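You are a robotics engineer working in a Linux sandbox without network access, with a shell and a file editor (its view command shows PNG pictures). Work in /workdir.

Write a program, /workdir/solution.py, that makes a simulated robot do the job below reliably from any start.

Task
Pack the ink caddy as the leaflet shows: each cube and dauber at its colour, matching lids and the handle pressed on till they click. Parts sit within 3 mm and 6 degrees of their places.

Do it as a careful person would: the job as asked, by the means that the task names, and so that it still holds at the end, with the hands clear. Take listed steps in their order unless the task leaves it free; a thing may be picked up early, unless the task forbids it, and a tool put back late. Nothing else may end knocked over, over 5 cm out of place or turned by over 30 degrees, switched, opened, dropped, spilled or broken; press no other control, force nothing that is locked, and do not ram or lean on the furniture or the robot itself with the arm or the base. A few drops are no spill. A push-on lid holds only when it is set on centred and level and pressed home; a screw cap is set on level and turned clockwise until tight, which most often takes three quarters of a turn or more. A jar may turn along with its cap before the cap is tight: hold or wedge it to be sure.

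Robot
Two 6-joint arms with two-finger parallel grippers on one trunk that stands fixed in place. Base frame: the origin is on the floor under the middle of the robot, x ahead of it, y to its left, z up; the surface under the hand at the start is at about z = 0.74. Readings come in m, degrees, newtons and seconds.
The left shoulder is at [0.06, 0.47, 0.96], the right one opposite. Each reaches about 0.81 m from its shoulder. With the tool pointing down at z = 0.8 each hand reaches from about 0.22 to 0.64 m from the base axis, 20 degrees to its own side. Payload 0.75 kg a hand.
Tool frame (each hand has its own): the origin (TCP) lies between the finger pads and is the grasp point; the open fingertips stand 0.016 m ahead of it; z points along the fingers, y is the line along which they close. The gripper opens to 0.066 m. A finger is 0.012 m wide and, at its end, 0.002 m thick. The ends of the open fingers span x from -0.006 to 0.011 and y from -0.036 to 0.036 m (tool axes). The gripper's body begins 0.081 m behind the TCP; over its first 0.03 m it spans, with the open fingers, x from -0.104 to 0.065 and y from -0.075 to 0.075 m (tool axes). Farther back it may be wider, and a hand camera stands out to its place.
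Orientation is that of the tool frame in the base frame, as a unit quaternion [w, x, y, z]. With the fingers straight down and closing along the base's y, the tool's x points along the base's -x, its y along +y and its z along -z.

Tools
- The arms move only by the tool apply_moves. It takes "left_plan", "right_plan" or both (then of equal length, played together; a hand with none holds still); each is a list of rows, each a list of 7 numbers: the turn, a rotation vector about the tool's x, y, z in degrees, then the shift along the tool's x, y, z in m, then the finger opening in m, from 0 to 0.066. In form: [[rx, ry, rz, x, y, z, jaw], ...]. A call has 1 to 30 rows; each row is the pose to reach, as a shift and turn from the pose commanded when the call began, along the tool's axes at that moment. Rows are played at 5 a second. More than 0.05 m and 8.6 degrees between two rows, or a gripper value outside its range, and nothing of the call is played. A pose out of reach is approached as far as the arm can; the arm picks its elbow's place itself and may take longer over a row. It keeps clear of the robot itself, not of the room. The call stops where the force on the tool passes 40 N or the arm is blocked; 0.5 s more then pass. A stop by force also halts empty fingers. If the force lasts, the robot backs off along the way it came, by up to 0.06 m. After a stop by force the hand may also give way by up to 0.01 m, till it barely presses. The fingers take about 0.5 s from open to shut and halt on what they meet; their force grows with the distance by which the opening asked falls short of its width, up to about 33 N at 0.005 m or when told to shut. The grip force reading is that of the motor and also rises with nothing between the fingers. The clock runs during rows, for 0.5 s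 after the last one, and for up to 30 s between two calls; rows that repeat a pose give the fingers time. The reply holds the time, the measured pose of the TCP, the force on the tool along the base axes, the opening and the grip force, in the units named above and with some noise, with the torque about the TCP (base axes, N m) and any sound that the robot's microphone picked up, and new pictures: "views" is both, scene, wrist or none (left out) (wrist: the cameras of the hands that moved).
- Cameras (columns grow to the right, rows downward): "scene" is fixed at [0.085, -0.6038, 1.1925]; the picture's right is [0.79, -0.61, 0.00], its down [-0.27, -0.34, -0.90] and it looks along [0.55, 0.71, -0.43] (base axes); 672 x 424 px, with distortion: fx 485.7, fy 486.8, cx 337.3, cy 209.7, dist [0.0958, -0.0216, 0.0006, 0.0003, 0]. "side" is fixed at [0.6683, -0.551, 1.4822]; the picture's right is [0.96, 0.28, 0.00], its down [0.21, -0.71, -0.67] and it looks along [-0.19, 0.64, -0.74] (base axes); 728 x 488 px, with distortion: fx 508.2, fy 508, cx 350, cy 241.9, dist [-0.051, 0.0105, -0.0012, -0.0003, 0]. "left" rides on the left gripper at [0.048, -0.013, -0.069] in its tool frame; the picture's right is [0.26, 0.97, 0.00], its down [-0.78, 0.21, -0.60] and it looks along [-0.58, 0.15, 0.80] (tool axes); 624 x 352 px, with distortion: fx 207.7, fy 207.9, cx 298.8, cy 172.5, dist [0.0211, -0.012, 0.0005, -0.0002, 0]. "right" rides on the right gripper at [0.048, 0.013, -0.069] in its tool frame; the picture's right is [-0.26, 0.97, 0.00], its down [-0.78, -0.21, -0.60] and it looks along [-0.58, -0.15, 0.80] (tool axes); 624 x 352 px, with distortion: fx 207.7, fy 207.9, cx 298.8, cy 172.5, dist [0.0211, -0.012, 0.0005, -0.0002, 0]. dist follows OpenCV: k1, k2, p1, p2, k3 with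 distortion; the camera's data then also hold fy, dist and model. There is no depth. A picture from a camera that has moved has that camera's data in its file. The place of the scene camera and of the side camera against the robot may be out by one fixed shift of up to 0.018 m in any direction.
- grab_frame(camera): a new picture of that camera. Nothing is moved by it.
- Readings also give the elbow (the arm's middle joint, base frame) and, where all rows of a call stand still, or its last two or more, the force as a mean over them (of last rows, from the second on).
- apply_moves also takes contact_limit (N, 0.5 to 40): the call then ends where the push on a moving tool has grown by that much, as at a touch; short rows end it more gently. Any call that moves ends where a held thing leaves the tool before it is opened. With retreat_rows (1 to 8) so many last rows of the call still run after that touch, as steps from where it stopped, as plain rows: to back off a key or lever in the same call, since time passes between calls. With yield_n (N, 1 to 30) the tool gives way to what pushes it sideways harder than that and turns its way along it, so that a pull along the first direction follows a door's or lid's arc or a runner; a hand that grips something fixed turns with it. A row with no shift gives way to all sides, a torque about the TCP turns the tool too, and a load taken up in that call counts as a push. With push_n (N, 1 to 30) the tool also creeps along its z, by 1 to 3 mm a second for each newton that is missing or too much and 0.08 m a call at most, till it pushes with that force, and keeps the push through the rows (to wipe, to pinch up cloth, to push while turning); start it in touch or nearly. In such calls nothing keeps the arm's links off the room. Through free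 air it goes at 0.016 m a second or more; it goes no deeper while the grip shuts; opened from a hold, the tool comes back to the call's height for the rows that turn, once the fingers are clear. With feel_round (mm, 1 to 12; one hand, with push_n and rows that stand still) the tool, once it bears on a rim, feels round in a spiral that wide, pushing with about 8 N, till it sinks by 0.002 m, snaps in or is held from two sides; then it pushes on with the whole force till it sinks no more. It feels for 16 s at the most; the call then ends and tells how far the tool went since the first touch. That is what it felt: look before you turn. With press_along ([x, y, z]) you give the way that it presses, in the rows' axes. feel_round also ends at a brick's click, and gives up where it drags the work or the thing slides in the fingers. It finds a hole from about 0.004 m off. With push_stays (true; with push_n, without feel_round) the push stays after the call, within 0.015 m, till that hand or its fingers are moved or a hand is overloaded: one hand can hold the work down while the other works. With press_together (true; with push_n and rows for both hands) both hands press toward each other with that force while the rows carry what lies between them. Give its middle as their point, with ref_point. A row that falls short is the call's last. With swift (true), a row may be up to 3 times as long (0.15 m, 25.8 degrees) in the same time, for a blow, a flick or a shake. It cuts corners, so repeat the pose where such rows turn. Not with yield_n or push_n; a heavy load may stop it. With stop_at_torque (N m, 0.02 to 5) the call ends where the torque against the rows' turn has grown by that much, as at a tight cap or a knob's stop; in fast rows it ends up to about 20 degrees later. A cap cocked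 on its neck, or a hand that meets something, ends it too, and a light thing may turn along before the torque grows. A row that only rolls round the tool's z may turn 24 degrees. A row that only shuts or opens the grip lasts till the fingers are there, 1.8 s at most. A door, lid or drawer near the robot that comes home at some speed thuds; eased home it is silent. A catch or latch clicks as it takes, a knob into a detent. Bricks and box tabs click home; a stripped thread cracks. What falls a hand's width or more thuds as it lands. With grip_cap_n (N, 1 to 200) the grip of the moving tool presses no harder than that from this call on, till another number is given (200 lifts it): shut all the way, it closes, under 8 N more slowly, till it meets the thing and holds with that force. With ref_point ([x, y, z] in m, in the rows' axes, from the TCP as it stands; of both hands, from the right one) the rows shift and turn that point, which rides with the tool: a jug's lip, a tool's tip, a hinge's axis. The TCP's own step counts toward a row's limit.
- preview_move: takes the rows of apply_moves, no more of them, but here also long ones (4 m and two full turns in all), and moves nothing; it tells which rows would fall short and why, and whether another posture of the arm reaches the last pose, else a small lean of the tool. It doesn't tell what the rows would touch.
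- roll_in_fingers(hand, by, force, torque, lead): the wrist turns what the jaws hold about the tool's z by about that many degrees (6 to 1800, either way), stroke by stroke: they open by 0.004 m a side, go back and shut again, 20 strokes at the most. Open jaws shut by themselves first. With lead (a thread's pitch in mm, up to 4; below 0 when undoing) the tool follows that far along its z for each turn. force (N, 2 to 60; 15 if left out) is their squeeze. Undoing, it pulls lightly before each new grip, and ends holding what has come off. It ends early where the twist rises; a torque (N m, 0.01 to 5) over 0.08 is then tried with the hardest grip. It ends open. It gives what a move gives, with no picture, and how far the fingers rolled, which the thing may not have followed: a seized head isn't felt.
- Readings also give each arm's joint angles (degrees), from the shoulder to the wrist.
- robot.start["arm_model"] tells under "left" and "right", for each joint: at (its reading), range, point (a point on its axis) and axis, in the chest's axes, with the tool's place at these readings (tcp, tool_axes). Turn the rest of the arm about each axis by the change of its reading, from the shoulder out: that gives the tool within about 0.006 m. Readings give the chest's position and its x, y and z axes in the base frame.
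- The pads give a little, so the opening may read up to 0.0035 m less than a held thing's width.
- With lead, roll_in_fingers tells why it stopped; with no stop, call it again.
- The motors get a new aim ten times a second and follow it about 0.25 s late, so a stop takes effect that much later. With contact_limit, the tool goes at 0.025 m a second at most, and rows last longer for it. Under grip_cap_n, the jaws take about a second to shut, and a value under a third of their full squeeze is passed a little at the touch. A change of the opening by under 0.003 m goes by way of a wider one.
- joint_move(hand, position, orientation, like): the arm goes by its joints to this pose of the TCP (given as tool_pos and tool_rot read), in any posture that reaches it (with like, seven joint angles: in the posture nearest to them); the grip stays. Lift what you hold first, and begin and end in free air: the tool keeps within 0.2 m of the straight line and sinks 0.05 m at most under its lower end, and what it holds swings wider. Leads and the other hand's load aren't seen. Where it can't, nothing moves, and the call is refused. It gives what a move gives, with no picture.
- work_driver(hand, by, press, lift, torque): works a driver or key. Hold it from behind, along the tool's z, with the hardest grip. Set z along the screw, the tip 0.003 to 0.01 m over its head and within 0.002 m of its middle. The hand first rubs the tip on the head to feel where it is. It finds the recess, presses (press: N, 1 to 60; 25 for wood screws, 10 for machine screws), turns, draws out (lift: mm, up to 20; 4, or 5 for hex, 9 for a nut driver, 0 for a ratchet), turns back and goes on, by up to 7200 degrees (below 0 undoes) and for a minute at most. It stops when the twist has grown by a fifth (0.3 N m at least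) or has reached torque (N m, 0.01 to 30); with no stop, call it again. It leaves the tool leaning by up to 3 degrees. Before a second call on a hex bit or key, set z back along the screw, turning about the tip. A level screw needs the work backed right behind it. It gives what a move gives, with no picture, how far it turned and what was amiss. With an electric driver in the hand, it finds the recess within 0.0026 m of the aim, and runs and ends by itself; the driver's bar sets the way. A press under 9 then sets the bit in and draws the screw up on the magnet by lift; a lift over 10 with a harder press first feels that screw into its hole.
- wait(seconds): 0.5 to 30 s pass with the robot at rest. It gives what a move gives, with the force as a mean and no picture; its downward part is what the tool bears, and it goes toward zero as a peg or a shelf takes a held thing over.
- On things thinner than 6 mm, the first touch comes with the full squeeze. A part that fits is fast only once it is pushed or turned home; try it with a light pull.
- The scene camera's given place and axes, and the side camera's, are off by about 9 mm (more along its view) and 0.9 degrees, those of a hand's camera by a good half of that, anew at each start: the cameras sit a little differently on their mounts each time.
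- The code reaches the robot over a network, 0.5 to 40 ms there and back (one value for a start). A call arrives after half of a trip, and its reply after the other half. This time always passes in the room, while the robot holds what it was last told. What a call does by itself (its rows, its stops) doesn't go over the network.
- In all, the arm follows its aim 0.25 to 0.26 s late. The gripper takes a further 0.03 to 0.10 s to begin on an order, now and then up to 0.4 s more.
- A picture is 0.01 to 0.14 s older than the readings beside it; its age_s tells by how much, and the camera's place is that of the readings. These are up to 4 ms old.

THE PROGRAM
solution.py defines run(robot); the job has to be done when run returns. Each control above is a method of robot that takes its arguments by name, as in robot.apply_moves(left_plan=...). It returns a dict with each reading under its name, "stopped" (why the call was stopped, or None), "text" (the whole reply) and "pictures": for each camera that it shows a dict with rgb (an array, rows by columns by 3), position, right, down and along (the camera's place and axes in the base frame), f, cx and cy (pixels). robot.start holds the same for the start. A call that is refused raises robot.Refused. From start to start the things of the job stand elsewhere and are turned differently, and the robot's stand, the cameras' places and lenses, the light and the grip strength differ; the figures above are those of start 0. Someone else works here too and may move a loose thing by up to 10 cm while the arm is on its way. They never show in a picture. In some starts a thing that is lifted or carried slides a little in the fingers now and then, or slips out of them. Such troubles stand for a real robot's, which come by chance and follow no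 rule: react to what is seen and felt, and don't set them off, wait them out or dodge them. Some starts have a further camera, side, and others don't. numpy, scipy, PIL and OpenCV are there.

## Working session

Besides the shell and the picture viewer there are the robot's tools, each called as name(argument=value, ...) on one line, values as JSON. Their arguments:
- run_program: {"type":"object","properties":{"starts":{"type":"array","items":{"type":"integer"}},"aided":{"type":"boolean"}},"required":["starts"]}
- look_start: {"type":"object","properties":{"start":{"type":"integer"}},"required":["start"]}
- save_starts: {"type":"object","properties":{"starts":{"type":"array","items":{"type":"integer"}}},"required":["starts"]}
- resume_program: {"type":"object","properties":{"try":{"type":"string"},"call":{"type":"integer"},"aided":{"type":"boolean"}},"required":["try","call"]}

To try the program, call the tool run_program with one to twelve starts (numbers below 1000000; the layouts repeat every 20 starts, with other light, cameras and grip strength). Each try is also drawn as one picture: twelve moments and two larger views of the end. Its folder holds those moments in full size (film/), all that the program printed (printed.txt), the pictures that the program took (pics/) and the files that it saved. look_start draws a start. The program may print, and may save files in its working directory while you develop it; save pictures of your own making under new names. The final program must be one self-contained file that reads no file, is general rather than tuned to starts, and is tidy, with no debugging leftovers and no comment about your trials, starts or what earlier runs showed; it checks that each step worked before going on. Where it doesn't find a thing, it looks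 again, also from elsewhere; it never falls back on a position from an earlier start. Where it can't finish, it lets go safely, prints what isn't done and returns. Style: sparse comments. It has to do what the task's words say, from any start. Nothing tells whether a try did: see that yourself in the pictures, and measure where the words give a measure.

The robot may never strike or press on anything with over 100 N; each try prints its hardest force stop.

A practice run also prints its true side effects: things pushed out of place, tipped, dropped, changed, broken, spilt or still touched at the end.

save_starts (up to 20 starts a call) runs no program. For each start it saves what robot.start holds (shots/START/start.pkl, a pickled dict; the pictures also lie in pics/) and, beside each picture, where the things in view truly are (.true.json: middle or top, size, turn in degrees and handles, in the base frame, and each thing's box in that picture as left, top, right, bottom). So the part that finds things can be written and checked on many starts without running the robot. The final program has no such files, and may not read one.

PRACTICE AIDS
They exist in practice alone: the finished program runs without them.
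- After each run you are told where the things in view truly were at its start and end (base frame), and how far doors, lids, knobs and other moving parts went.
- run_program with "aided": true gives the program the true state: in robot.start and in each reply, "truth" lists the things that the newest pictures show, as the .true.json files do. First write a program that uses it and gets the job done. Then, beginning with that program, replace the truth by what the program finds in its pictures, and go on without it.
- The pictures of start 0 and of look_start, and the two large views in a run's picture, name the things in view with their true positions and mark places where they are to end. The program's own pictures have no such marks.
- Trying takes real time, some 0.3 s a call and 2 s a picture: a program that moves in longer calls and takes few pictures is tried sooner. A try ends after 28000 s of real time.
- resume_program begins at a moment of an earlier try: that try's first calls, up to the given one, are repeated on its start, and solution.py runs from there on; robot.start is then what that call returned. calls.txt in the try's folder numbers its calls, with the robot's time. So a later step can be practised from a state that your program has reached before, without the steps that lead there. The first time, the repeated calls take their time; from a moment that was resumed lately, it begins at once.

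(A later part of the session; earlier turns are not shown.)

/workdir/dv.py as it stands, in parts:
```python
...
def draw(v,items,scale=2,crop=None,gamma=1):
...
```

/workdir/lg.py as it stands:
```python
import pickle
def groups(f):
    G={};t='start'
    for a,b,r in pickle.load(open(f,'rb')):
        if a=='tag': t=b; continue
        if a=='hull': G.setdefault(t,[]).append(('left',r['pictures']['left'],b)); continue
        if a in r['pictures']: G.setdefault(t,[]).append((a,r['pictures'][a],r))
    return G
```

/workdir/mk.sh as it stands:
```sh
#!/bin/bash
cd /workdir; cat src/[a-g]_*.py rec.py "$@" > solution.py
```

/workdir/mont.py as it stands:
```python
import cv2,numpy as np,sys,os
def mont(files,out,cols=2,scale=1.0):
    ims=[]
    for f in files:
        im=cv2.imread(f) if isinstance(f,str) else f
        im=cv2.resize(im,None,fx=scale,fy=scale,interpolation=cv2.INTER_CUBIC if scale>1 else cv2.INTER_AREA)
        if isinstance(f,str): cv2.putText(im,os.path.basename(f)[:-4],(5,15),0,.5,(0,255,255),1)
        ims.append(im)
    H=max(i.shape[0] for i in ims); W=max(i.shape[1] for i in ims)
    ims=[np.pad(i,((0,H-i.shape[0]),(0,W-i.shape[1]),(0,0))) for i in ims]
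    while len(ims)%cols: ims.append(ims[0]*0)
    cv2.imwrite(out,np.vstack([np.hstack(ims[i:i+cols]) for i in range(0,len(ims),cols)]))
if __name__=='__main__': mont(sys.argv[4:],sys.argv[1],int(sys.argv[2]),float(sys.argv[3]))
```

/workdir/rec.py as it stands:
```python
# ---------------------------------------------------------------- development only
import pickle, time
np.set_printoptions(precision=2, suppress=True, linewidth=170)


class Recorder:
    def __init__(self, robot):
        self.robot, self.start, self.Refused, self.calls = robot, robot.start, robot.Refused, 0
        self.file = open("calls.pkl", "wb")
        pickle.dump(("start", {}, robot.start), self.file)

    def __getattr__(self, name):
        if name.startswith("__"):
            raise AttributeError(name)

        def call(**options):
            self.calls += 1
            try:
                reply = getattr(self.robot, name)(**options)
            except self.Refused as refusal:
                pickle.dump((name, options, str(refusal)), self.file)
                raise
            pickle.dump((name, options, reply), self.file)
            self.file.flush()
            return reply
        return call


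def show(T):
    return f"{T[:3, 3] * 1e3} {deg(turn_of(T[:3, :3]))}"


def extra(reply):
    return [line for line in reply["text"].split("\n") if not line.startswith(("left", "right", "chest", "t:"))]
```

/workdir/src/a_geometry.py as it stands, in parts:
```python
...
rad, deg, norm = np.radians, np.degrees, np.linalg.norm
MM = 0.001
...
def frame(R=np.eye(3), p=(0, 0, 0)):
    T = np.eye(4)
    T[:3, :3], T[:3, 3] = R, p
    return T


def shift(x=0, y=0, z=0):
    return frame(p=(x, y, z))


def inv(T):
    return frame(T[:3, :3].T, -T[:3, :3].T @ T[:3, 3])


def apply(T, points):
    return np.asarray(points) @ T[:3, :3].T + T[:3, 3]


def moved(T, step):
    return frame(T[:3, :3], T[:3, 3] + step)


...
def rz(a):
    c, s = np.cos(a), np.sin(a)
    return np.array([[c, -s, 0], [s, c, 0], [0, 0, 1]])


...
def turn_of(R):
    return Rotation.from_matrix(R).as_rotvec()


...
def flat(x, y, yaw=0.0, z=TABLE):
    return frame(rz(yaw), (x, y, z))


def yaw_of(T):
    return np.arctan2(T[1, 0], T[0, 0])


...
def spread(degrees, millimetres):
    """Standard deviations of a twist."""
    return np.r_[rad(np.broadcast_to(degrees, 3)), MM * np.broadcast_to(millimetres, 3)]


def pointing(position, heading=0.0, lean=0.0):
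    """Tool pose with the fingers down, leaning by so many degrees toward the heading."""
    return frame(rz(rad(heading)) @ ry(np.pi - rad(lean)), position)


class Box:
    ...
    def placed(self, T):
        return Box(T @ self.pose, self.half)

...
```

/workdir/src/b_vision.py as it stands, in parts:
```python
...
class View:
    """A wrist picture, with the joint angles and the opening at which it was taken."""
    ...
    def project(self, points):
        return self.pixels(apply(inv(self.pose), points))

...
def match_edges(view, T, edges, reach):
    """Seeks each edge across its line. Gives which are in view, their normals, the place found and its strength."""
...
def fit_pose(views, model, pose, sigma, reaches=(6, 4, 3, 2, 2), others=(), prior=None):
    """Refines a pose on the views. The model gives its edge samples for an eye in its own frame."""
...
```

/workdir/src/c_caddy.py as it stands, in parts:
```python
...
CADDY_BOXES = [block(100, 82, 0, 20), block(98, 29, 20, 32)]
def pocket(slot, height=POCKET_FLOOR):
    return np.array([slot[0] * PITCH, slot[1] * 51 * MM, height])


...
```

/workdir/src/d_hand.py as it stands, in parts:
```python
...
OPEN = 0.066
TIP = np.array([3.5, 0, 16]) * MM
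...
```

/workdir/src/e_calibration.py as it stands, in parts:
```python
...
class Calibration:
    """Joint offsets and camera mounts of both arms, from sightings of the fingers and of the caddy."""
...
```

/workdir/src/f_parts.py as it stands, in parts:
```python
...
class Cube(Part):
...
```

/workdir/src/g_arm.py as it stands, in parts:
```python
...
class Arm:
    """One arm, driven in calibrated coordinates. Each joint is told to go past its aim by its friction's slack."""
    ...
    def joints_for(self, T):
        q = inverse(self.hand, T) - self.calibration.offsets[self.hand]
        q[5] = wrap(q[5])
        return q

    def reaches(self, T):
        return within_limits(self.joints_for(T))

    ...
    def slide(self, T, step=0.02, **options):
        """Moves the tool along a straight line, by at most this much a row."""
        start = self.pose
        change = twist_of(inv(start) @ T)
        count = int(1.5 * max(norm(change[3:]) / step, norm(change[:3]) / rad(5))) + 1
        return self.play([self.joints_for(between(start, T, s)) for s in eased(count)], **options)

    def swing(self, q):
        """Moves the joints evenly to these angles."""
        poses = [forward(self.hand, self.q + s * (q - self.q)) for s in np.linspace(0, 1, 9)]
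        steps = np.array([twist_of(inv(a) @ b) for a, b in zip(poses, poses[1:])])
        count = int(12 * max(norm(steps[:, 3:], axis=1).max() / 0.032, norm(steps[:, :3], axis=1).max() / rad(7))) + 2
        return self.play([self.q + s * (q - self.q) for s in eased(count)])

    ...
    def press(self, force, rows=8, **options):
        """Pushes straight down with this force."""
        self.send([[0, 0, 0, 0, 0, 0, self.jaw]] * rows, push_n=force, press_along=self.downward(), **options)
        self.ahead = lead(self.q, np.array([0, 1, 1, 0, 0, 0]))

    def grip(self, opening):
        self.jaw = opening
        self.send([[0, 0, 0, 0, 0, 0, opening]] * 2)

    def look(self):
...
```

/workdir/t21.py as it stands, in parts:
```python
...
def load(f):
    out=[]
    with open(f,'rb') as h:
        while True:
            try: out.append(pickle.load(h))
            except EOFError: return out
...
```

View /workdir/start0/pics/000_side.png

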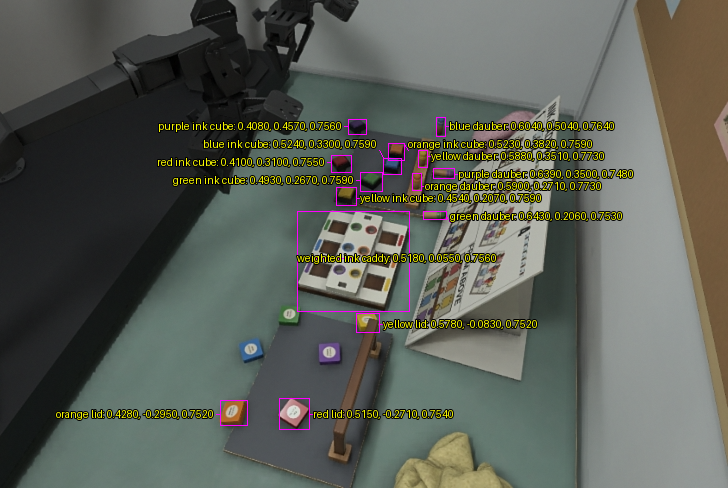

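```bash
cd /workdir; ls runs runs/011_start0 runs/011_start0/pics; cat runs/011_start0/calls.txt; cat runs/011_start0/printed.txt; cat exp2.py t21.py
```

```text
runs:
002_start0
003_start0
004_start0
005_start7
006_start7
007_start0
008_start0
008_start12
008_start7
009_start0
010_start0
011_start0

runs/011_start0:
calls.pkl
calls.txt
film
film.png
pics
printed.txt
solution.py

runs/011_start0/pics:
000_left.json
000_left.png
000_right.json
000_right.png
000_scene.json
000_scene.png
000_side.json
000_side.png
002_right.json
002_right.png
005_right.json
005_right.png
009_left.json
009_left.png
012_left.json
012_left.png
015_left.json
015_left.png
025_left.json
025_left.png
027_left.json
027_left.png
032_right.json
032_right.png
034_right.json
034_right.png
1 2.5 s apply_moves
2 2.5 s grab_frame
3 5.3 s apply_moves
4 5.4 s grab_frame
5 11.3 s apply_moves
6 14.2 s apply_moves
7 14.2 s grab_frame
8 17.3 s apply_moves
9 17.4 s grab_frame
10 18.7 s apply_moves
11 20.6 s apply_moves
12 20.7 s grab_frame
13 22.4 s apply_moves
14 24.5 s apply_moves
15 30.1 s apply_moves
16 31.8 s apply_moves
17 33.1 s apply_moves
18 35.9 s apply_moves
19 35.9 s grab_frame
20 40.6 s apply_moves
21 40.7 s grab_frame
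22 46.5 s apply_moves
23 52.2 s apply_moves
24 52.3 s grab_frame
25 56.6 s apply_moves
26 56.6 s grab_frame
27 63.6 s apply_moves
right go 2.5 [ 0.44 -0.02  0.93] miss [ 0.61  0.01 -4.6 ] [ 0.01  0.44  0.02 -0.17 -0.21  0.32] True
caddy [517.97  41.44 736.42] [ 0.97  2.49 86.94] 0.8563336402758138 242.34242019805532
right go 5.3 [ 0.46 -0.02  0.86] miss [-1.19 -0.77  0.29] [-0.04 -0.18  0.24  0.24  0.17 -0.34] True
caddy [531.04  49.48 739.55] [ 0.29  0.2  87.19] 0.8977946647115017 227.14205017200993
right go 11.3 [ 0.33 -0.4   0.98] miss [ 0.51 -0.49  0.04] [ 0.07  0.02 -0.02 -0.28 -0.07  0.17] True
left go 14.2 [0.46 0.1  0.93] miss [-0.03  0.32 -3.57] [-0.01  0.3   0.14 -0.03 -0.15  0.05] True
caddy [524.88  62.37 736.45] [ 1.28 -4.07 87.28] 0.7060188186133478 210.39360794677765
left go 17.3 [0.5  0.08 0.86] miss [-1.12  0.38 -1.31] [ 0.03 -0.02  0.27  0.04 -0.05  0.14] True
caddy [525.51  55.14 740.28] [ 0.11 -0.43 90.73] 0.7881137006426352 212.7906991735115
left go 20.6 [0.51 0.06 0.82] miss [0.82 0.29 1.69] [-0.02 -0.13 -0.06 -0.22  0.08 -0.18] True
caddy [525.55  55.01 740.31] [-0.07 -0.12 90.97] 0.878076000648957 155.41945211486538
left line 22.4 [0.51 0.06 0.79] miss [ 0.91 -0.2   1.38] [-0.05 -0.29  0.42 -0.05 -0.69  0.13] [2.5, -2.0, 1.9] True None
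floor [-1.32 12.46 24.98] [] 24.5
left line 30.1 [0.33 0.02 0.78] miss [35.85  1.43  0.37] [-3.31  1.25 -1.32 -3.18 -3.76  1.82] [21.4, -6.5, 8.5] True None
[] 30.1
left line 31.8 [0.37 0.02 0.84] miss [-31.64  -3.58 -33.66] [2.78 2.98 0.79 1.9  0.41 0.  ] [-0.6, 1.9, -4.2] True None
left go 35.9 [0.38 0.04 0.9 ] miss [-0.83  1.15 -2.89] [ 0.12 -0.22  0.96 -0.32 -0.73  0.16] True
caddy [359.68  22.28 739.09] [ 0.    0.26 91.26] 0.8601191168901164 178.0446571962541
left go 40.6 [0.38 0.05 0.83] miss [ 0.34 -0.63  3.58] [ 0.03 -0.24 -0.32 -0.07  0.5   0.43] True
caddy [359.53  21.82 739.47] [-0.36 -0.15 91.18] 0.8713651078880942 189.08622841171643
left go 46.5 [0.33 0.4  0.98] miss [1.79 1.43 0.11] [-0.08  0.2  -0.22 -0.43 -0.06 -0.34] True
right go 52.2 [0.38 0.   0.87] miss [-0.99  1.67  1.44] [ 0.06  0.1  -0.47  0.35  0.27 -0.12] True
caddy [358.56  24.41 740.31] [ 0.18  0.02 91.33] 0.9488061499211906 197.35167918360764
right go 56.6 [ 0.38 -0.    0.83] miss [ 0.27 -0.85 -0.35] [-0.01 -0.12  0.31 -0.19 -0.24  0.22] True
caddy [357.68  24.12 739.89] [ 0.15 -0.11 91.42] 0.9354404040584264 203.92600808473696
right go 63.6 [ 0.33 -0.4   0.98] miss [ 0.94 -0.61 -0.23] [-0.01  0.13 -0.08 -0.23 -0.08 -0.22] True
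calls 27
def run(robot):
    cal = Calibration(); rng = np.random.default_rng(1); data = []
    A2 = Arm(robot, "right", cal); A2.swing(A2.joints_for(pointing((.3, -.45, 1.))))
    hand = 'left'; A = Arm(robot, hand, cal)
    T = pointing((.35, .04, .83), -30, 10)
    x, y, z, w = Rotation.from_matrix(T[:3, :3]).as_quat()
    A.read(robot.joint_move(hand=hand, position=T[:3, 3].tolist(), orientation=[w, x, y, z])); c = inverse(hand, T)
    def to(c1, n, hold, tag):
        nonlocal c
        o = inv(forward(hand, c)); rows = []
        for e in eased(n):
            st = twist_of(o @ forward(hand, c + e * (c1 - c))); rows.append([*deg(st[:3]), *st[3:], OPEN])
        A.send(rows + rows[-1:] * hold); c = c1; data.append((hand, tag, c, A.q, A.reply["t"]))
    def wait(t):
        A.read(robot.wait(seconds=t)); data.append((hand, 'wait', c, A.q, A.reply["t"]))
    for k in range(3): wait(1)
    for d in (2, -2):
        to(c + rad(d) * np.array([1, 1.5, -1, 1, 1, 1]), 1, 0, 'step')
        for t in (.5, .5, .5, 1, 2, 4): wait(t)
    for d in [1] * 16 + [-1] * 16:
        to(c + rad(d) * np.array([.05, .2, -.1, .1, .1, .1]), 1, 3, 'stair')
    pickle.dump(data, open('id.pkl', 'wb'))
    c = np.array([x[2] for x in data]); q = np.array([x[3] for x in data]); d = data
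    for i in range(1, len(d)):
        print(f'{d[i][1]:6}{d[i][4]-d[i-1][4]:4.1f}', ' | '.join(f'{deg(q[i,j]-q[i-1,j]):6.2f} {deg(c[i,j]-q[i,j]):5.2f}' for j in range(6)))
from dv import *
def load(f):
    out=[]
    with open(f,'rb') as h:
        while True:
            try: out.append(pickle.load(h))
            except EOFError: return out
L=load('runs/007_start0/calls.pkl')
np.set_printoptions(precision=3)
for n,o,r in L[1:]:
    if n=='grab_frame':
        h=o['camera']; p=r['pictures'][h]; print({k:v for k,v in p.items() if k!='rgb'}, list(r)); break
last=None
for n,o,r in L[1:]:
    if n=='apply_moves': last=r; continue
    h=o['camera']; p=r['pictures'][h]; Cm=frame(np.c_[p['right'],p['down'],p['along']],p['position'])
    T=toolpose(last,h); qj=rad(np.array(last[h+'_joint angles'])[[0,1,3,4,5,6]]); qc=inverse(h,Cm@inv(nominal_mount(h)))
    print(h,'cam-tool',twist_of(inv(T)@Cm@inv(nominal_mount(h)))*[57.3,57.3,57.3,1e3,1e3,1e3],'qj-qT',deg(qj-inverse(h,T)),'qj-qc',deg(qj-qc), (forward(h,qj)-T)[:3,3]*1e3)
```

View /workdir/runs/011_start0/film.png

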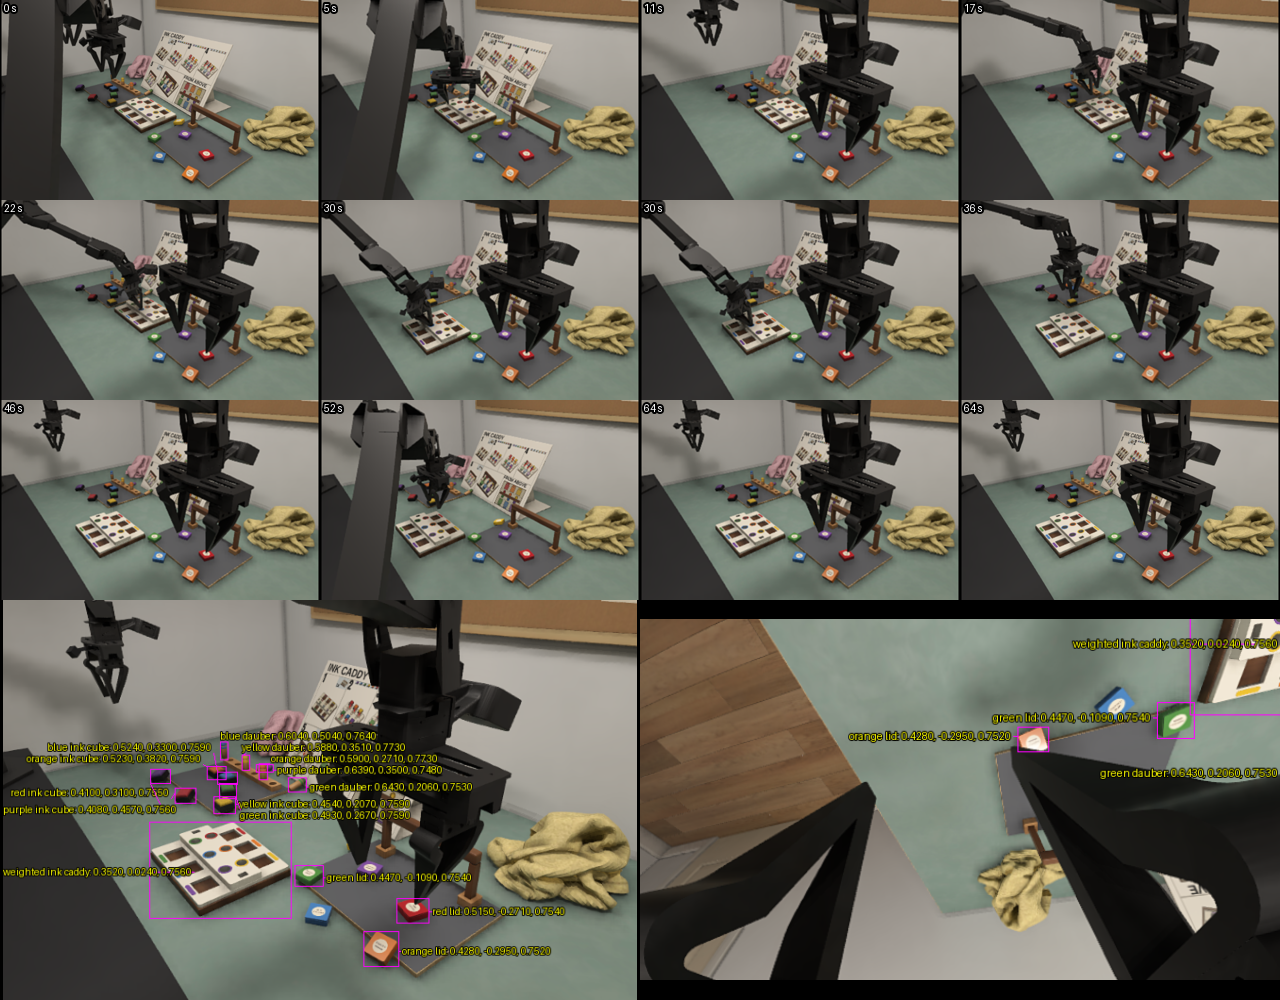

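```bash
cd /workdir; python mont.py v/a.png 2 1 runs/011_start0/pics/{002_right,009_left,027_left,034_right}.png
```

```text
(no output)
```

View /workdir/v/a.png

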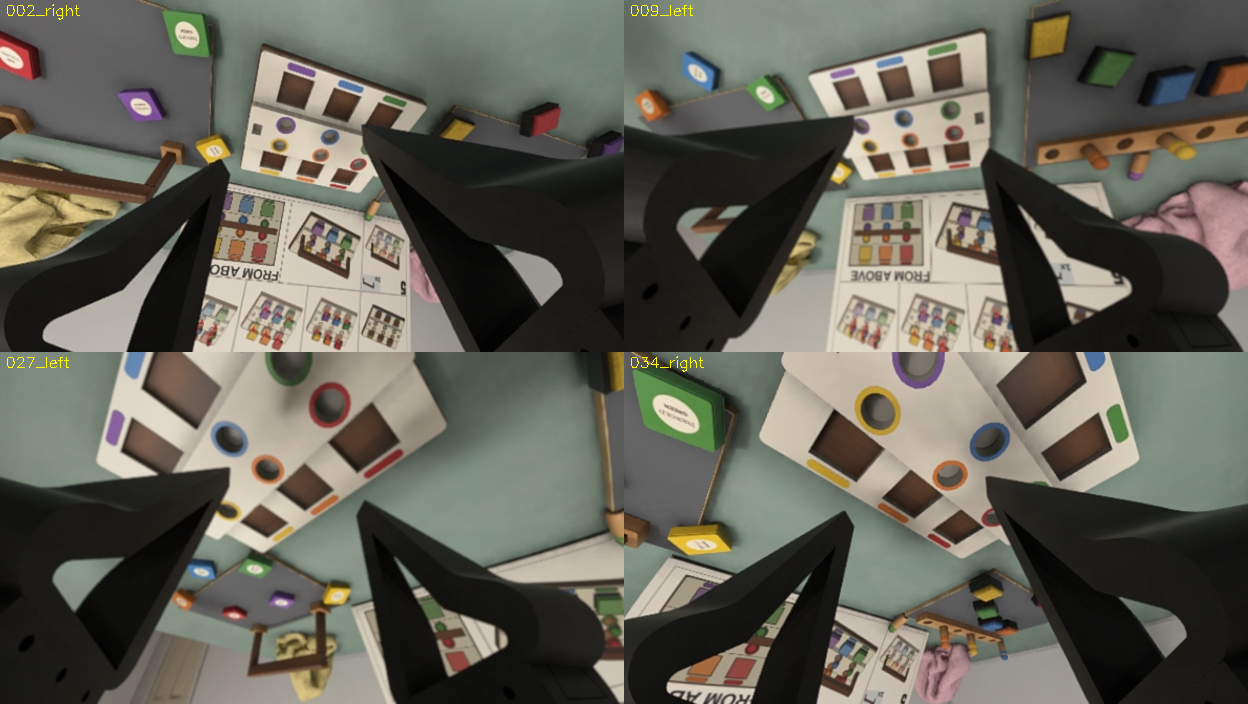

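```bash
cd /workdir; cat > exp_common.py <<'EOF'
TRUTH = {}


def truth(name):
    t = TRUTH[name]
    return flat(t["centre"][0] + .005, t["centre"][1], rad(t["yaw"]), t["foot_top_z"][0])


def restore(robot, name):
    cal = Calibration()
    d, la, ra, caddy, tr = pickle.load(open(name, "rb"))
    cal.__dict__.update(d)
    TRUTH.update({t["name"]: t for t in tr})
    L, R = Arm(robot, "left", cal), Arm(robot, "right", cal)
    L.ahead, R.ahead = la, ra
    return cal, L, R, caddy


def save(name, cal, L, R, caddy):
    pickle.dump((cal.__dict__, L.ahead, R.ahead, caddy, list(TRUTH.values())), open(name, "wb"))


def locate(view, part, guess, sigma, grid=(-6, 0, 6), others=()):
    fits = [fit_pose([view], part.edges, moved(guess, np.array([a, b, 0]) * MM), sigma, others=others) for a in grid for b in grid]
    return max(fits, key=lambda f: f.count)


def go(arm, T):
    arm.swing(arm.joints_for(T))
    print(arm.hand, 'go', arm.reply["t"], T[:3, 3], 'miss', (arm.pose - T)[:3, 3] * 1e3, arm.reaches(T))


def line(arm, T, **k):
    s = arm.slide(T, **k)
    print(arm.hand, 'line', arm.reply["t"], T[:3, 3], 'miss', (arm.pose - T)[:3, 3] * 1e3, arm.reply[arm.hand + '_contact_force'], arm.reaches(T), s, extra(arm.reply))


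def settle(arm, T, n=3):
    for i in range(n):
        miss = (T - arm.pose)[:3, 3]
        if norm(miss[:2]) < .0005: break
        line(arm, T)


def nearest_turn(pose, yaw, period=np.pi / 2):
    return pose @ frame(rz(round((yaw - yaw_of(pose)) / period) * period))


def dump(view, items, name, scale=2):
    im = cv2.resize(np.clip(view.rgb, 0, 255).astype(np.uint8)[:, :, ::-1], None, fx=scale, fy=scale, interpolation=cv2.INTER_CUBIC)
    for model, T in items:
        e = model(apply(inv(T), view.pose[:3, 3]))
        seen, n, found, st = match_edges(view, inv(view.pose) @ T, e, 2)
        for p, s, f, k in zip(view.project(apply(T, e[:, :3])), seen, found, st):
            c = (255, 0, 255) if not s else (0, 255, 0) if k > 0 and norm(f - p) < .8 else (0, 0, 255)
            if abs(p).max() < 2000: cv2.circle(im, tuple((((p + .5) * scale - .5) * 16).astype(int)), 20, c, -1, cv2.LINE_AA, 4)
    cv2.imwrite(name + ".png", im)
    pickle.dump((view.__dict__, [T for _, T in items]), open(name + ".pkl", "wb"))


def pick(arm, part, pose, height, lean=0, heading=0, open_by=.012, name='p'):
    pose = nearest_turn(pose, rad(heading))
    def grasp(pose):
        return pointing(apply(pose, height * Z), deg(yaw_of(pose)), lean) @ shift(*-TIP)
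    arm.jaw = OPEN
    go(arm, moved(grasp(pose), np.array([.02, 0, .05])))
    v = arm.look(); f = locate(v, part, pose, spread([1, 1, 8], [8, 8, 2])); pose = f.pose
    print(part, show(pose), f.share, f.count); dump(v, [(part.edges, pose)], name + '1')
    arm.jaw = part.width + open_by
    line(arm, moved(grasp(pose), np.array([0, 0, .02])))
    v = arm.look(); f = locate(v, part, pose, spread([1, 1, 4], [4, 4, 2]), (-3, 0, 3)); pose = f.pose
    print(part, show(pose), f.share, f.count); dump(v, [(part.edges, pose)], name + '2')
    line(arm, grasp(pose))
    arm.grip(0)
    held = inv(arm.pose) @ pose
    print('width', arm.opening, arm.reply[arm.hand + '_finger_force'], 'held', show(held))
    line(arm, moved(arm.pose, .06 * Z))
    return held


def hover(arm, part, held, caddy, place, up, name):
    v = arm.look()
    f = locate(v, part, v.tool @ held, spread(3, 3), (-2, 0, 2)); held = inv(v.tool) @ f.pose
    c = fit_pose([v], caddy_edges, caddy, spread(1.5, 4), (8, 6, 4, 3, 2, 2), others=[b.placed(f.pose) for b in part.boxes])
    print('held', show(held), f.share, f.count, 'caddy', show(c.pose), c.share, c.count)
    print('   in place', show(inv(c.pose @ place) @ f.pose))
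    dump(v, [(part.edges, f.pose), (caddy_edges, c.pose)], name)
    return held, c.pose
EOF
cat > exp3.py <<'EOF'


def run(robot):
    robot = Recorder(robot)
    cal, L, R, caddy = restore(robot, "/workdir/state1.pkl")
    caddy = nearest_turn(caddy, -np.pi / 2, np.pi)
    for colour, slot, off in (("yellow", (1, 1), (0, 0)), ("green", (-1, -1), (.0015, .001))):
        part = Cube(colour)
        held = pick(L, part, truth(colour + " ink cube"), .009, name=colour)
        place = frame(rz(np.pi / 2), pocket(slot))
        aim = lambda up, off=(0, 0): caddy @ shift(*off, up) @ place @ inv(held)
        go(L, aim(.05)); line(L, aim(.02))
        held, caddy = hover(L, part, held, caddy, place, .02, colour + '3')
        line(L, aim(.009, off)); settle(L, aim(.009, off))
        held, caddy = hover(L, part, held, caddy, place, .009, colour + '4')
        L.press(6, 10)
        print('press', L.reply['t'], show(inv(caddy @ place) @ L.pose @ held), L.reply['left_contact_force'], extra(L.reply))
        L.press(10, 5, feel_round=3)
        print('feel', L.reply['t'], show(inv(caddy @ place) @ L.pose @ held), L.reply['left_contact_force'], extra(L.reply))
        held, caddy = hover(L, part, held, caddy, place, 0, colour + '5')
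        L.grip(.042)
        line(L, moved(L.pose, .05 * Z))
        v = L.look(); dump(v, [(part.edges, caddy @ place)], colour + '6')
    L.jaw = OPEN
    go(L, pointing((.33, .4, .98)))
    save("/workdir/state2.pkl", cal, L, R, caddy)
EOF
./mk.sh exp_common.py exp3.py; python -c "import solution"
```

```text
(no output)
```

resume_program(try="011_start0", call=27, aided=true)

```text
start 0: the program ran to its end; ended at 153 s after 41 calls; force stops 0; side effects: none; picture: runs/012_start0/film.png
truly, at the start (base frame, m): weighted ink caddy middle [0.518, 0.055, 0.756], turned -90.0 degrees; red ink cube middle [0.41, 0.31, 0.755], turned 129.0 degrees; red dauber middle [0.763, 0.341, 0.764], turned -71.0 degrees; orange ink cube middle [0.523, 0.382, 0.759], turned -88.0 degrees; orange dauber middle [0.59, 0.271, 0.773], turned -88.0 degrees; yellow ink cube middle [0.454, 0.207, 0.759], turned -1.0 degrees; yellow dauber middle [0.588, 0.351, 0.773], turned -88.0 degrees; green ink cube middle [0.493, 0.267, 0.759], turned -20.0 degrees; green dauber middle [0.643, 0.206, 0.753], turned 134.0 degrees; blue ink cube middle [0.524, 0.33, 0.759], turned -88.0 degrees; blue dauber middle [0.604, 0.504, 0.764], turned 123.0 degrees; purple ink cube middle [0.408, 0.457, 0.756], turned 43.0 degrees; purple dauber middle [0.639, 0.35, 0.748], turned -84.0 degrees; red lid middle [0.515, -0.271, 0.754], turned 75.0 degrees; orange lid middle [0.428, -0.295, 0.752], turned -80.0 degrees; yellow lid middle [0.578, -0.083, 0.752], turned -153.0 degrees
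truly, at the end (base frame, m): weighted ink caddy middle [0.352, 0.026, 0.756], turned -89.0 degrees; red ink cube middle [0.41, 0.31, 0.755], turned 129.0 degrees; orange ink cube middle [0.523, 0.382, 0.759], turned -88.0 degrees; orange dauber middle [0.59, 0.271, 0.773], turned -88.0 degrees; yellow ink cube middle [0.4, -0.03, 0.767], turned 0.0 degrees; yellow dauber middle [0.588, 0.351, 0.773], turned -88.0 degrees; green ink cube middle [0.3, 0.08, 0.767], turned 1.0 degrees; green dauber middle [0.643, 0.206, 0.753], turned 134.0 degrees; blue ink cube middle [0.524, 0.33, 0.759], turned -88.0 degrees; blue dauber middle [0.604, 0.504, 0.764], turned 123.0 degrees; purple ink cube middle [0.408, 0.457, 0.755], turned 42.0 degrees; purple dauber middle [0.639, 0.35, 0.748], turned -84.0 degrees; red lid middle [0.515, -0.271, 0.754], turned 75.0 degrees; orange lid middle [0.428, -0.295, 0.752], turned -80.0 degrees; yellow lid middle [0.578, -0.083, 0.752], turned -153.0 degrees; green lid middle [0.447, -0.109, 0.754], turned -78.0 degrees
4.13] [-1.42 -1.43  0.31]
press 86.2 [-2.06  0.43 11.67] [-2.65 -2.27  0.45] [-1.0, 1.8, 1.9] []
feel 104.0 [-0.98  0.15  1.33] [-3.18 -2.89 -0.41] [-5.3, 12.2, 7.1] ['the left tool went since the first touch: [0.0002, 0.0, -0.0022]']
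held [-0.53 -0.29 21.96] [ -1.67 179.42   0.85] 0.45849939012774144 16.964477434726433 caddy [356.93  25.28 740.26] [  0.14   0.14 -88.4 ] 0.8956952618803617 90.46522144991654
   in place [-1.16 -1.04  4.4 ] [-3.23 -1.04 -1.22]
left line 107.1 [ 0.41 -0.03  0.83] miss [-3.06 -1.83 -5.21] [-5.0, 7.5, 0.2] False None []
left go 111.4 [0.52 0.27 0.82] miss [ 2.56 -1.45  2.89] True
green cube [496.23 267.91 749.91] [  0.03   0.31 -18.53] 0.7128746758621105 40.6338565241403
left line 113.3 [0.5  0.27 0.79] miss [0.02 0.02 0.08] [8.3, -4.1, -2.4] True None []
green cube [496.6  268.16 750.08] [  0.15   0.15 -18.35] 0.6033668562991118 31.375076527553816
left line 114.9 [0.5  0.27 0.78] miss [-1.15 -0.77 -2.25] [-7.5, 3.8, 2.3] True None []
width 0.0318 32.9 held [ 3.94  0.72 22.91] [ -0.55 179.97  -0.72]
left line 117.8 [0.5  0.27 0.83] miss [-1.33 -0.55  1.64] [-1.9, 0.0, -4.3] True None []
left go 121.3 [0.31 0.08 0.83] miss [ 0.3  0.7 -1.8] True
left line 122.7 [0.31 0.08 0.8 ] miss [-1.03 -0.24 -1.42] [0.5, -1.6, 3.0] True None []
held [ 6.39  2.13 23.23] [ -0.32 179.83  -0.15] 0.256969452746084 11.049686468081614 caddy [357.7   26.56 739.9 ] [  0.27   0.04 -88.38] 0.8703522451038844 130.55283676558267
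   in place [-4.26  0.08 18.76] [-0.09  0.18  0.04]
left line 124.1 [0.31 0.08 0.79] miss [-0.15  0.63 -0.2 ] [-3.9, 5.6, 1.8] True None []
left line 125.0 [0.31 0.08 0.79] miss [ 0.45 -0.12 -0.23] [-2.2, 5.2, 1.4] True None []
held [ 9.36  3.28 23.58] [ -0.89 179.84   0.19] 0.23605398585326595 10.858483349250234 caddy [357.55  26.55 739.94] [  0.37  -0.03 -88.38] 0.8557617454220878 126.65273832246899
   in place [-1.38 -0.56  8.48] [-0.34  0.22 -0.19]
press 128.1 [ 0.32 -3.79  4.84] [-0.97 -0.23 -0.21] [-2.6, 4.9, 6.9] []
feel 144.8 [-4.13 -1.57  4.59] [-1.55 -0.76  0.14] [-4.5, 0.8, 6.5] ['the left tool went since the first touch: [-0.0046, 0.0025, -0.0003]']
held [ 5.54  4.05 22.46] [ -1.51 179.74  -0.1 ] 0.256226453869724 11.53019042413758 caddy [357.61  26.42 739.95] [  0.28   0.12 -88.42] 0.8552975972406385 123.16285400265194
   in place [-0.47 -0.61  5.53] [-1.41 -1.02 -0.23]
left line 148.0 [0.31 0.08 0.83] miss [ 1.69 -2.36  2.48] [-0.7, 1.2, -4.8] True None []
left go 153.2 [0.33 0.4  0.98] miss [-0.24 -1.16  1.73] True
```

```bash
cd /workdir; cat runs/012_start0/printed.txt | head -20; cd runs/012_start0; python ../../mont.py ../../v/a.png 2 0.6 yellow{1,2,3,4,5,6}.png;  python ../../mont.py ../../v/b.png 2 0.6 green{1,2,3,4,5,6}.png
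```

```text
left go 67.9 [0.48 0.21 0.82] miss [ 0.72 -2.18 -0.84] True
yellow cube [457.96 208.58 749.6 ] [ 0.08 -0.14  0.19] 0.9491564580559162 47.45782290279581
left line 69.7 [0.46 0.21 0.79] miss [1.79 0.57 3.09] [7.2, -4.6, -2.1] True None []
yellow cube [457.81 208.49 749.92] [ 0.29 -0.06  0.55] 0.9651815585259498 48.259077926297486
left line 71.2 [0.46 0.21 0.77] miss [-1.93 -0.14 -2.74] [0.0, 0.3, 1.6] True None []
width 0.0319 32.6 held [ 1.15 -0.06 21.77] [ -0.35 179.7   -0.46]
left line 74.1 [0.46 0.21 0.83] miss [-0.21 -1.4   1.71] [-1.3, 1.1, -3.2] True None []
left go 77.8 [ 0.41 -0.03  0.83] miss [-5.2   8.14 -2.26] False
left line 79.2 [ 0.41 -0.03  0.8 ] miss [-1.81  5.51  4.11] [2.0, -3.4, 1.6] False None []
held [-0.3   1.08 24.18] [ -0.73 178.38   0.65] 0.5094411018236034 21.905967378414942 caddy [357.35  25.52 740.24] [  0.22  -0.11 -88.51] 0.9206700601828819 122.4491180043233
   in place [ 0.21  4.79 21.3 ] [-1.28 -1.78  0.22]
left line 80.4 [ 0.41 -0.03  0.79] miss [-1.12  5.59 11.4 ] [2.5, -1.8, 1.8] False None []
left line 81.3 [ 0.41 -0.03  0.79] miss [-5.27 10.9  -5.55] [7.9, -8.5, 4.7] False None []
left line 82.0 [ 0.41 -0.03  0.79] miss [-5.27 10.97 -5.55] [7.4, -9.6, 3.8] False None []
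left line 83.2 [ 0.41 -0.03  0.79] miss [-5.87  4.81 15.66] [-0.4, 1.0, -2.9] False None []
held [-0.97  1.07 24.79] [ -0.74 177.26   0.88] 0.5050471957260044 21.717029416218192 caddy [357.44  25.45 740.1 ] [  0.33  -0.16 -88.56] 0.9160614556843805 128.24860379581327
   in place [-4.84  4.58 24.13] [-1.42 -1.43  0.31]
press 86.2 [-2.06  0.43 11.67] [-2.65 -2.27  0.45] [-1.0, 1.8, 1.9] []
feel 104.0 [-0.98  0.15  1.33] [-3.18 -2.89 -0.41] [-5.3, 12.2, 7.1] ['the left tool went since the first touch: [0.0002, 0.0, -0.0022]']
held [-0.53 -0.29 21.96] [ -1.67 179.42   0.85] 0.45849939012774144 16.964477434726433 caddy [356.93  25.28 740.26] [  0.14   0.14 -88.4 ] 0.8956952618803617 90.46522144991654
```

View /workdir/v/a.png

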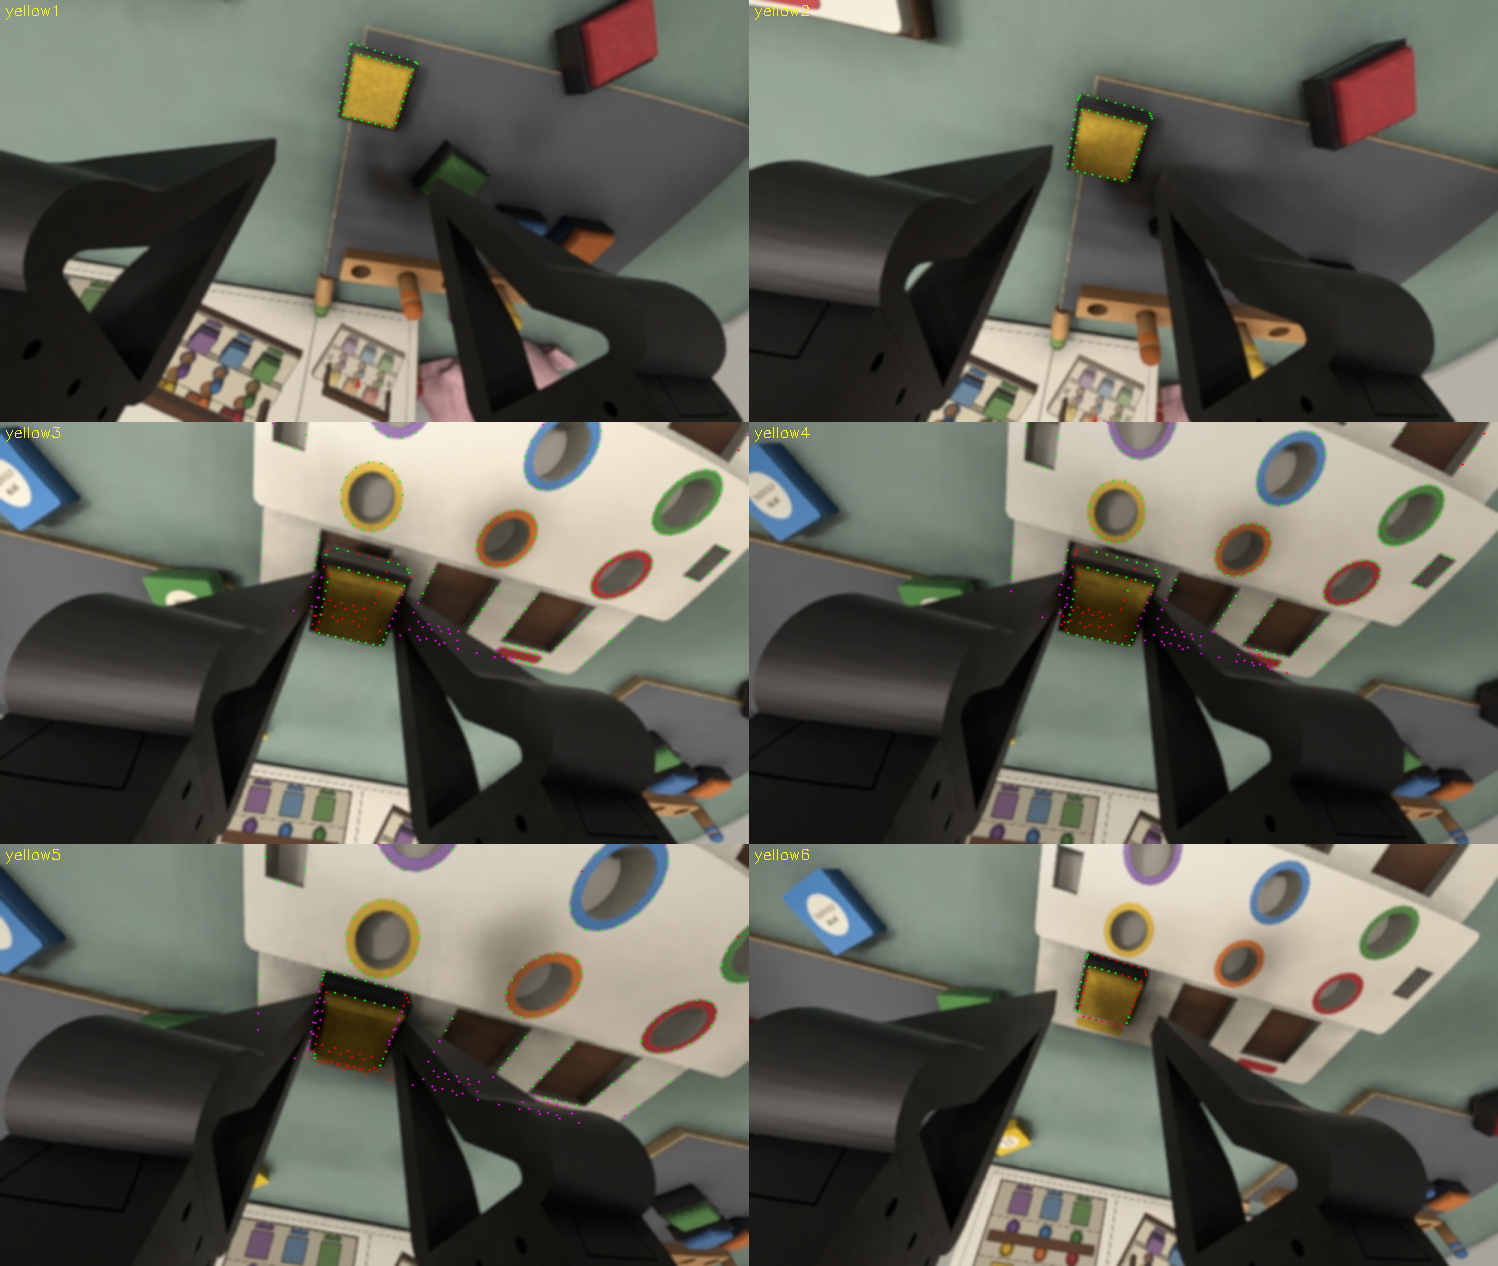

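View /workdir/v/b.png

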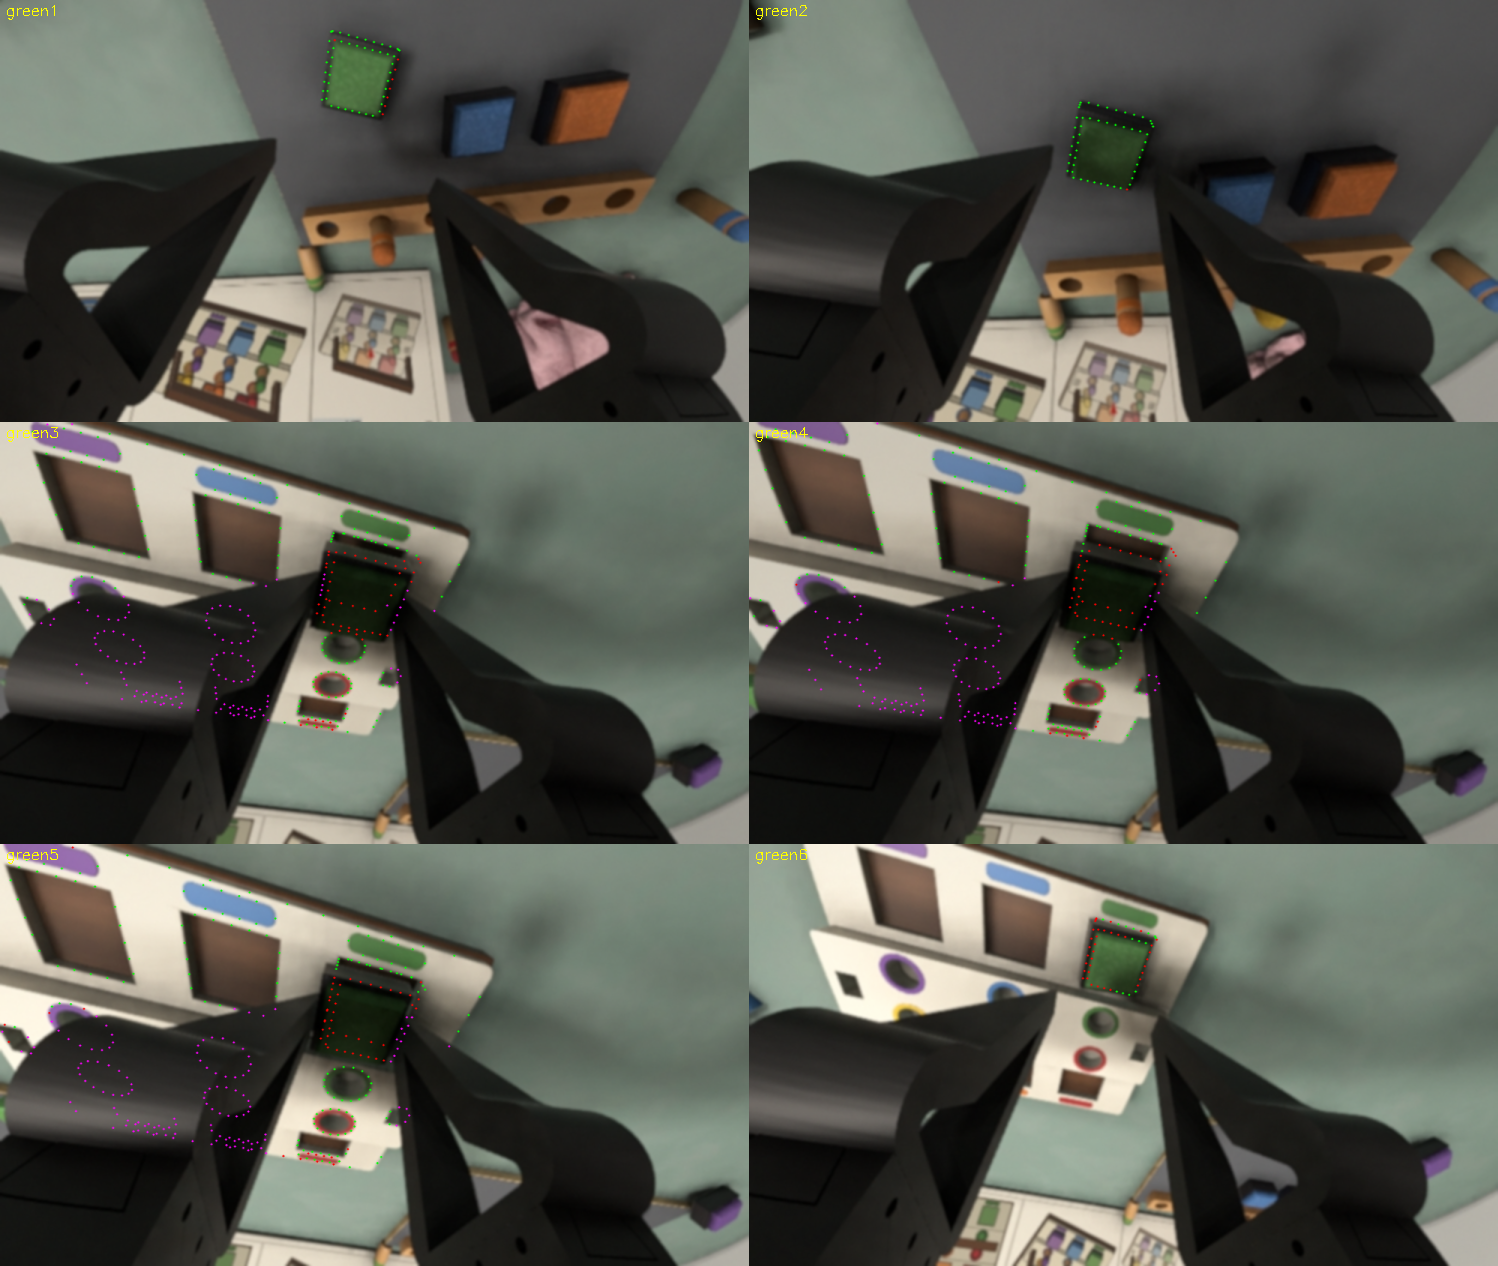

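```bash
cd /workdir; cat >> dv.py <<'EOF'
def loadview(f):
    d,Ts=pickle.load(open(f,'rb')); v=View.__new__(View); v.__dict__.update(d); return v,Ts
def load(f):
    out=[]
    with open(f,'rb') as h:
        while True:
            try: out.append(pickle.load(h))
            except EOFError: return out
def show(T): return f"{T[:3,3]*1e3} {deg(turn_of(T[:3,:3]))}"
def around(v,p,r=45):
    x,y=v.project(np.array([p]))[0]; return (y-r,y+r,x-r,x+r)
EOF
cat > t23.py <<'EOF'
from dv import *
ims=[]
for c in ('yellow','green'):
    v5,(_,cad)=loadview(f'runs/012_start0/{c}5.pkl')
    v,(T,)=loadview(f'runs/012_start0/{c}6.pkl')
    part=Cube(c)
    cf=fit_pose([v],caddy_edges,cad,spread(1.5,4),(4,3,2,2),others=[b.placed(T) for b in part.boxes])
    P=cf.pose@inv(cad)@T
    f=fit_pose([v],part.edges,P@shift(0,0,.003),spread(10,4),others=[b.placed(cf.pose) for b in CADDY_BOXES])
    print(show(inv(P)@f.pose),f.share,f.count)
    ims+=[draw(v,[],6,around(v,T[:3,3]+.01*Z),.7),draw(v,[(part.edges,f.pose)],6,around(v,T[:3,3]+.01*Z),.7),draw(v5,[],6,around(v5,T[:3,3]+.01*Z),.5)]
mont(ims,'v/a.png',3)
EOF
python t23.py
```

```text
[-2.65  0.29  4.15] [ 3.15  3.91 -1.03] 0.7395601043741399 36.238445114332855
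[-0.34 -0.93  1.92] [-1.42  0.89  0.75] 0.5805909502691554 23.80422896103537
```

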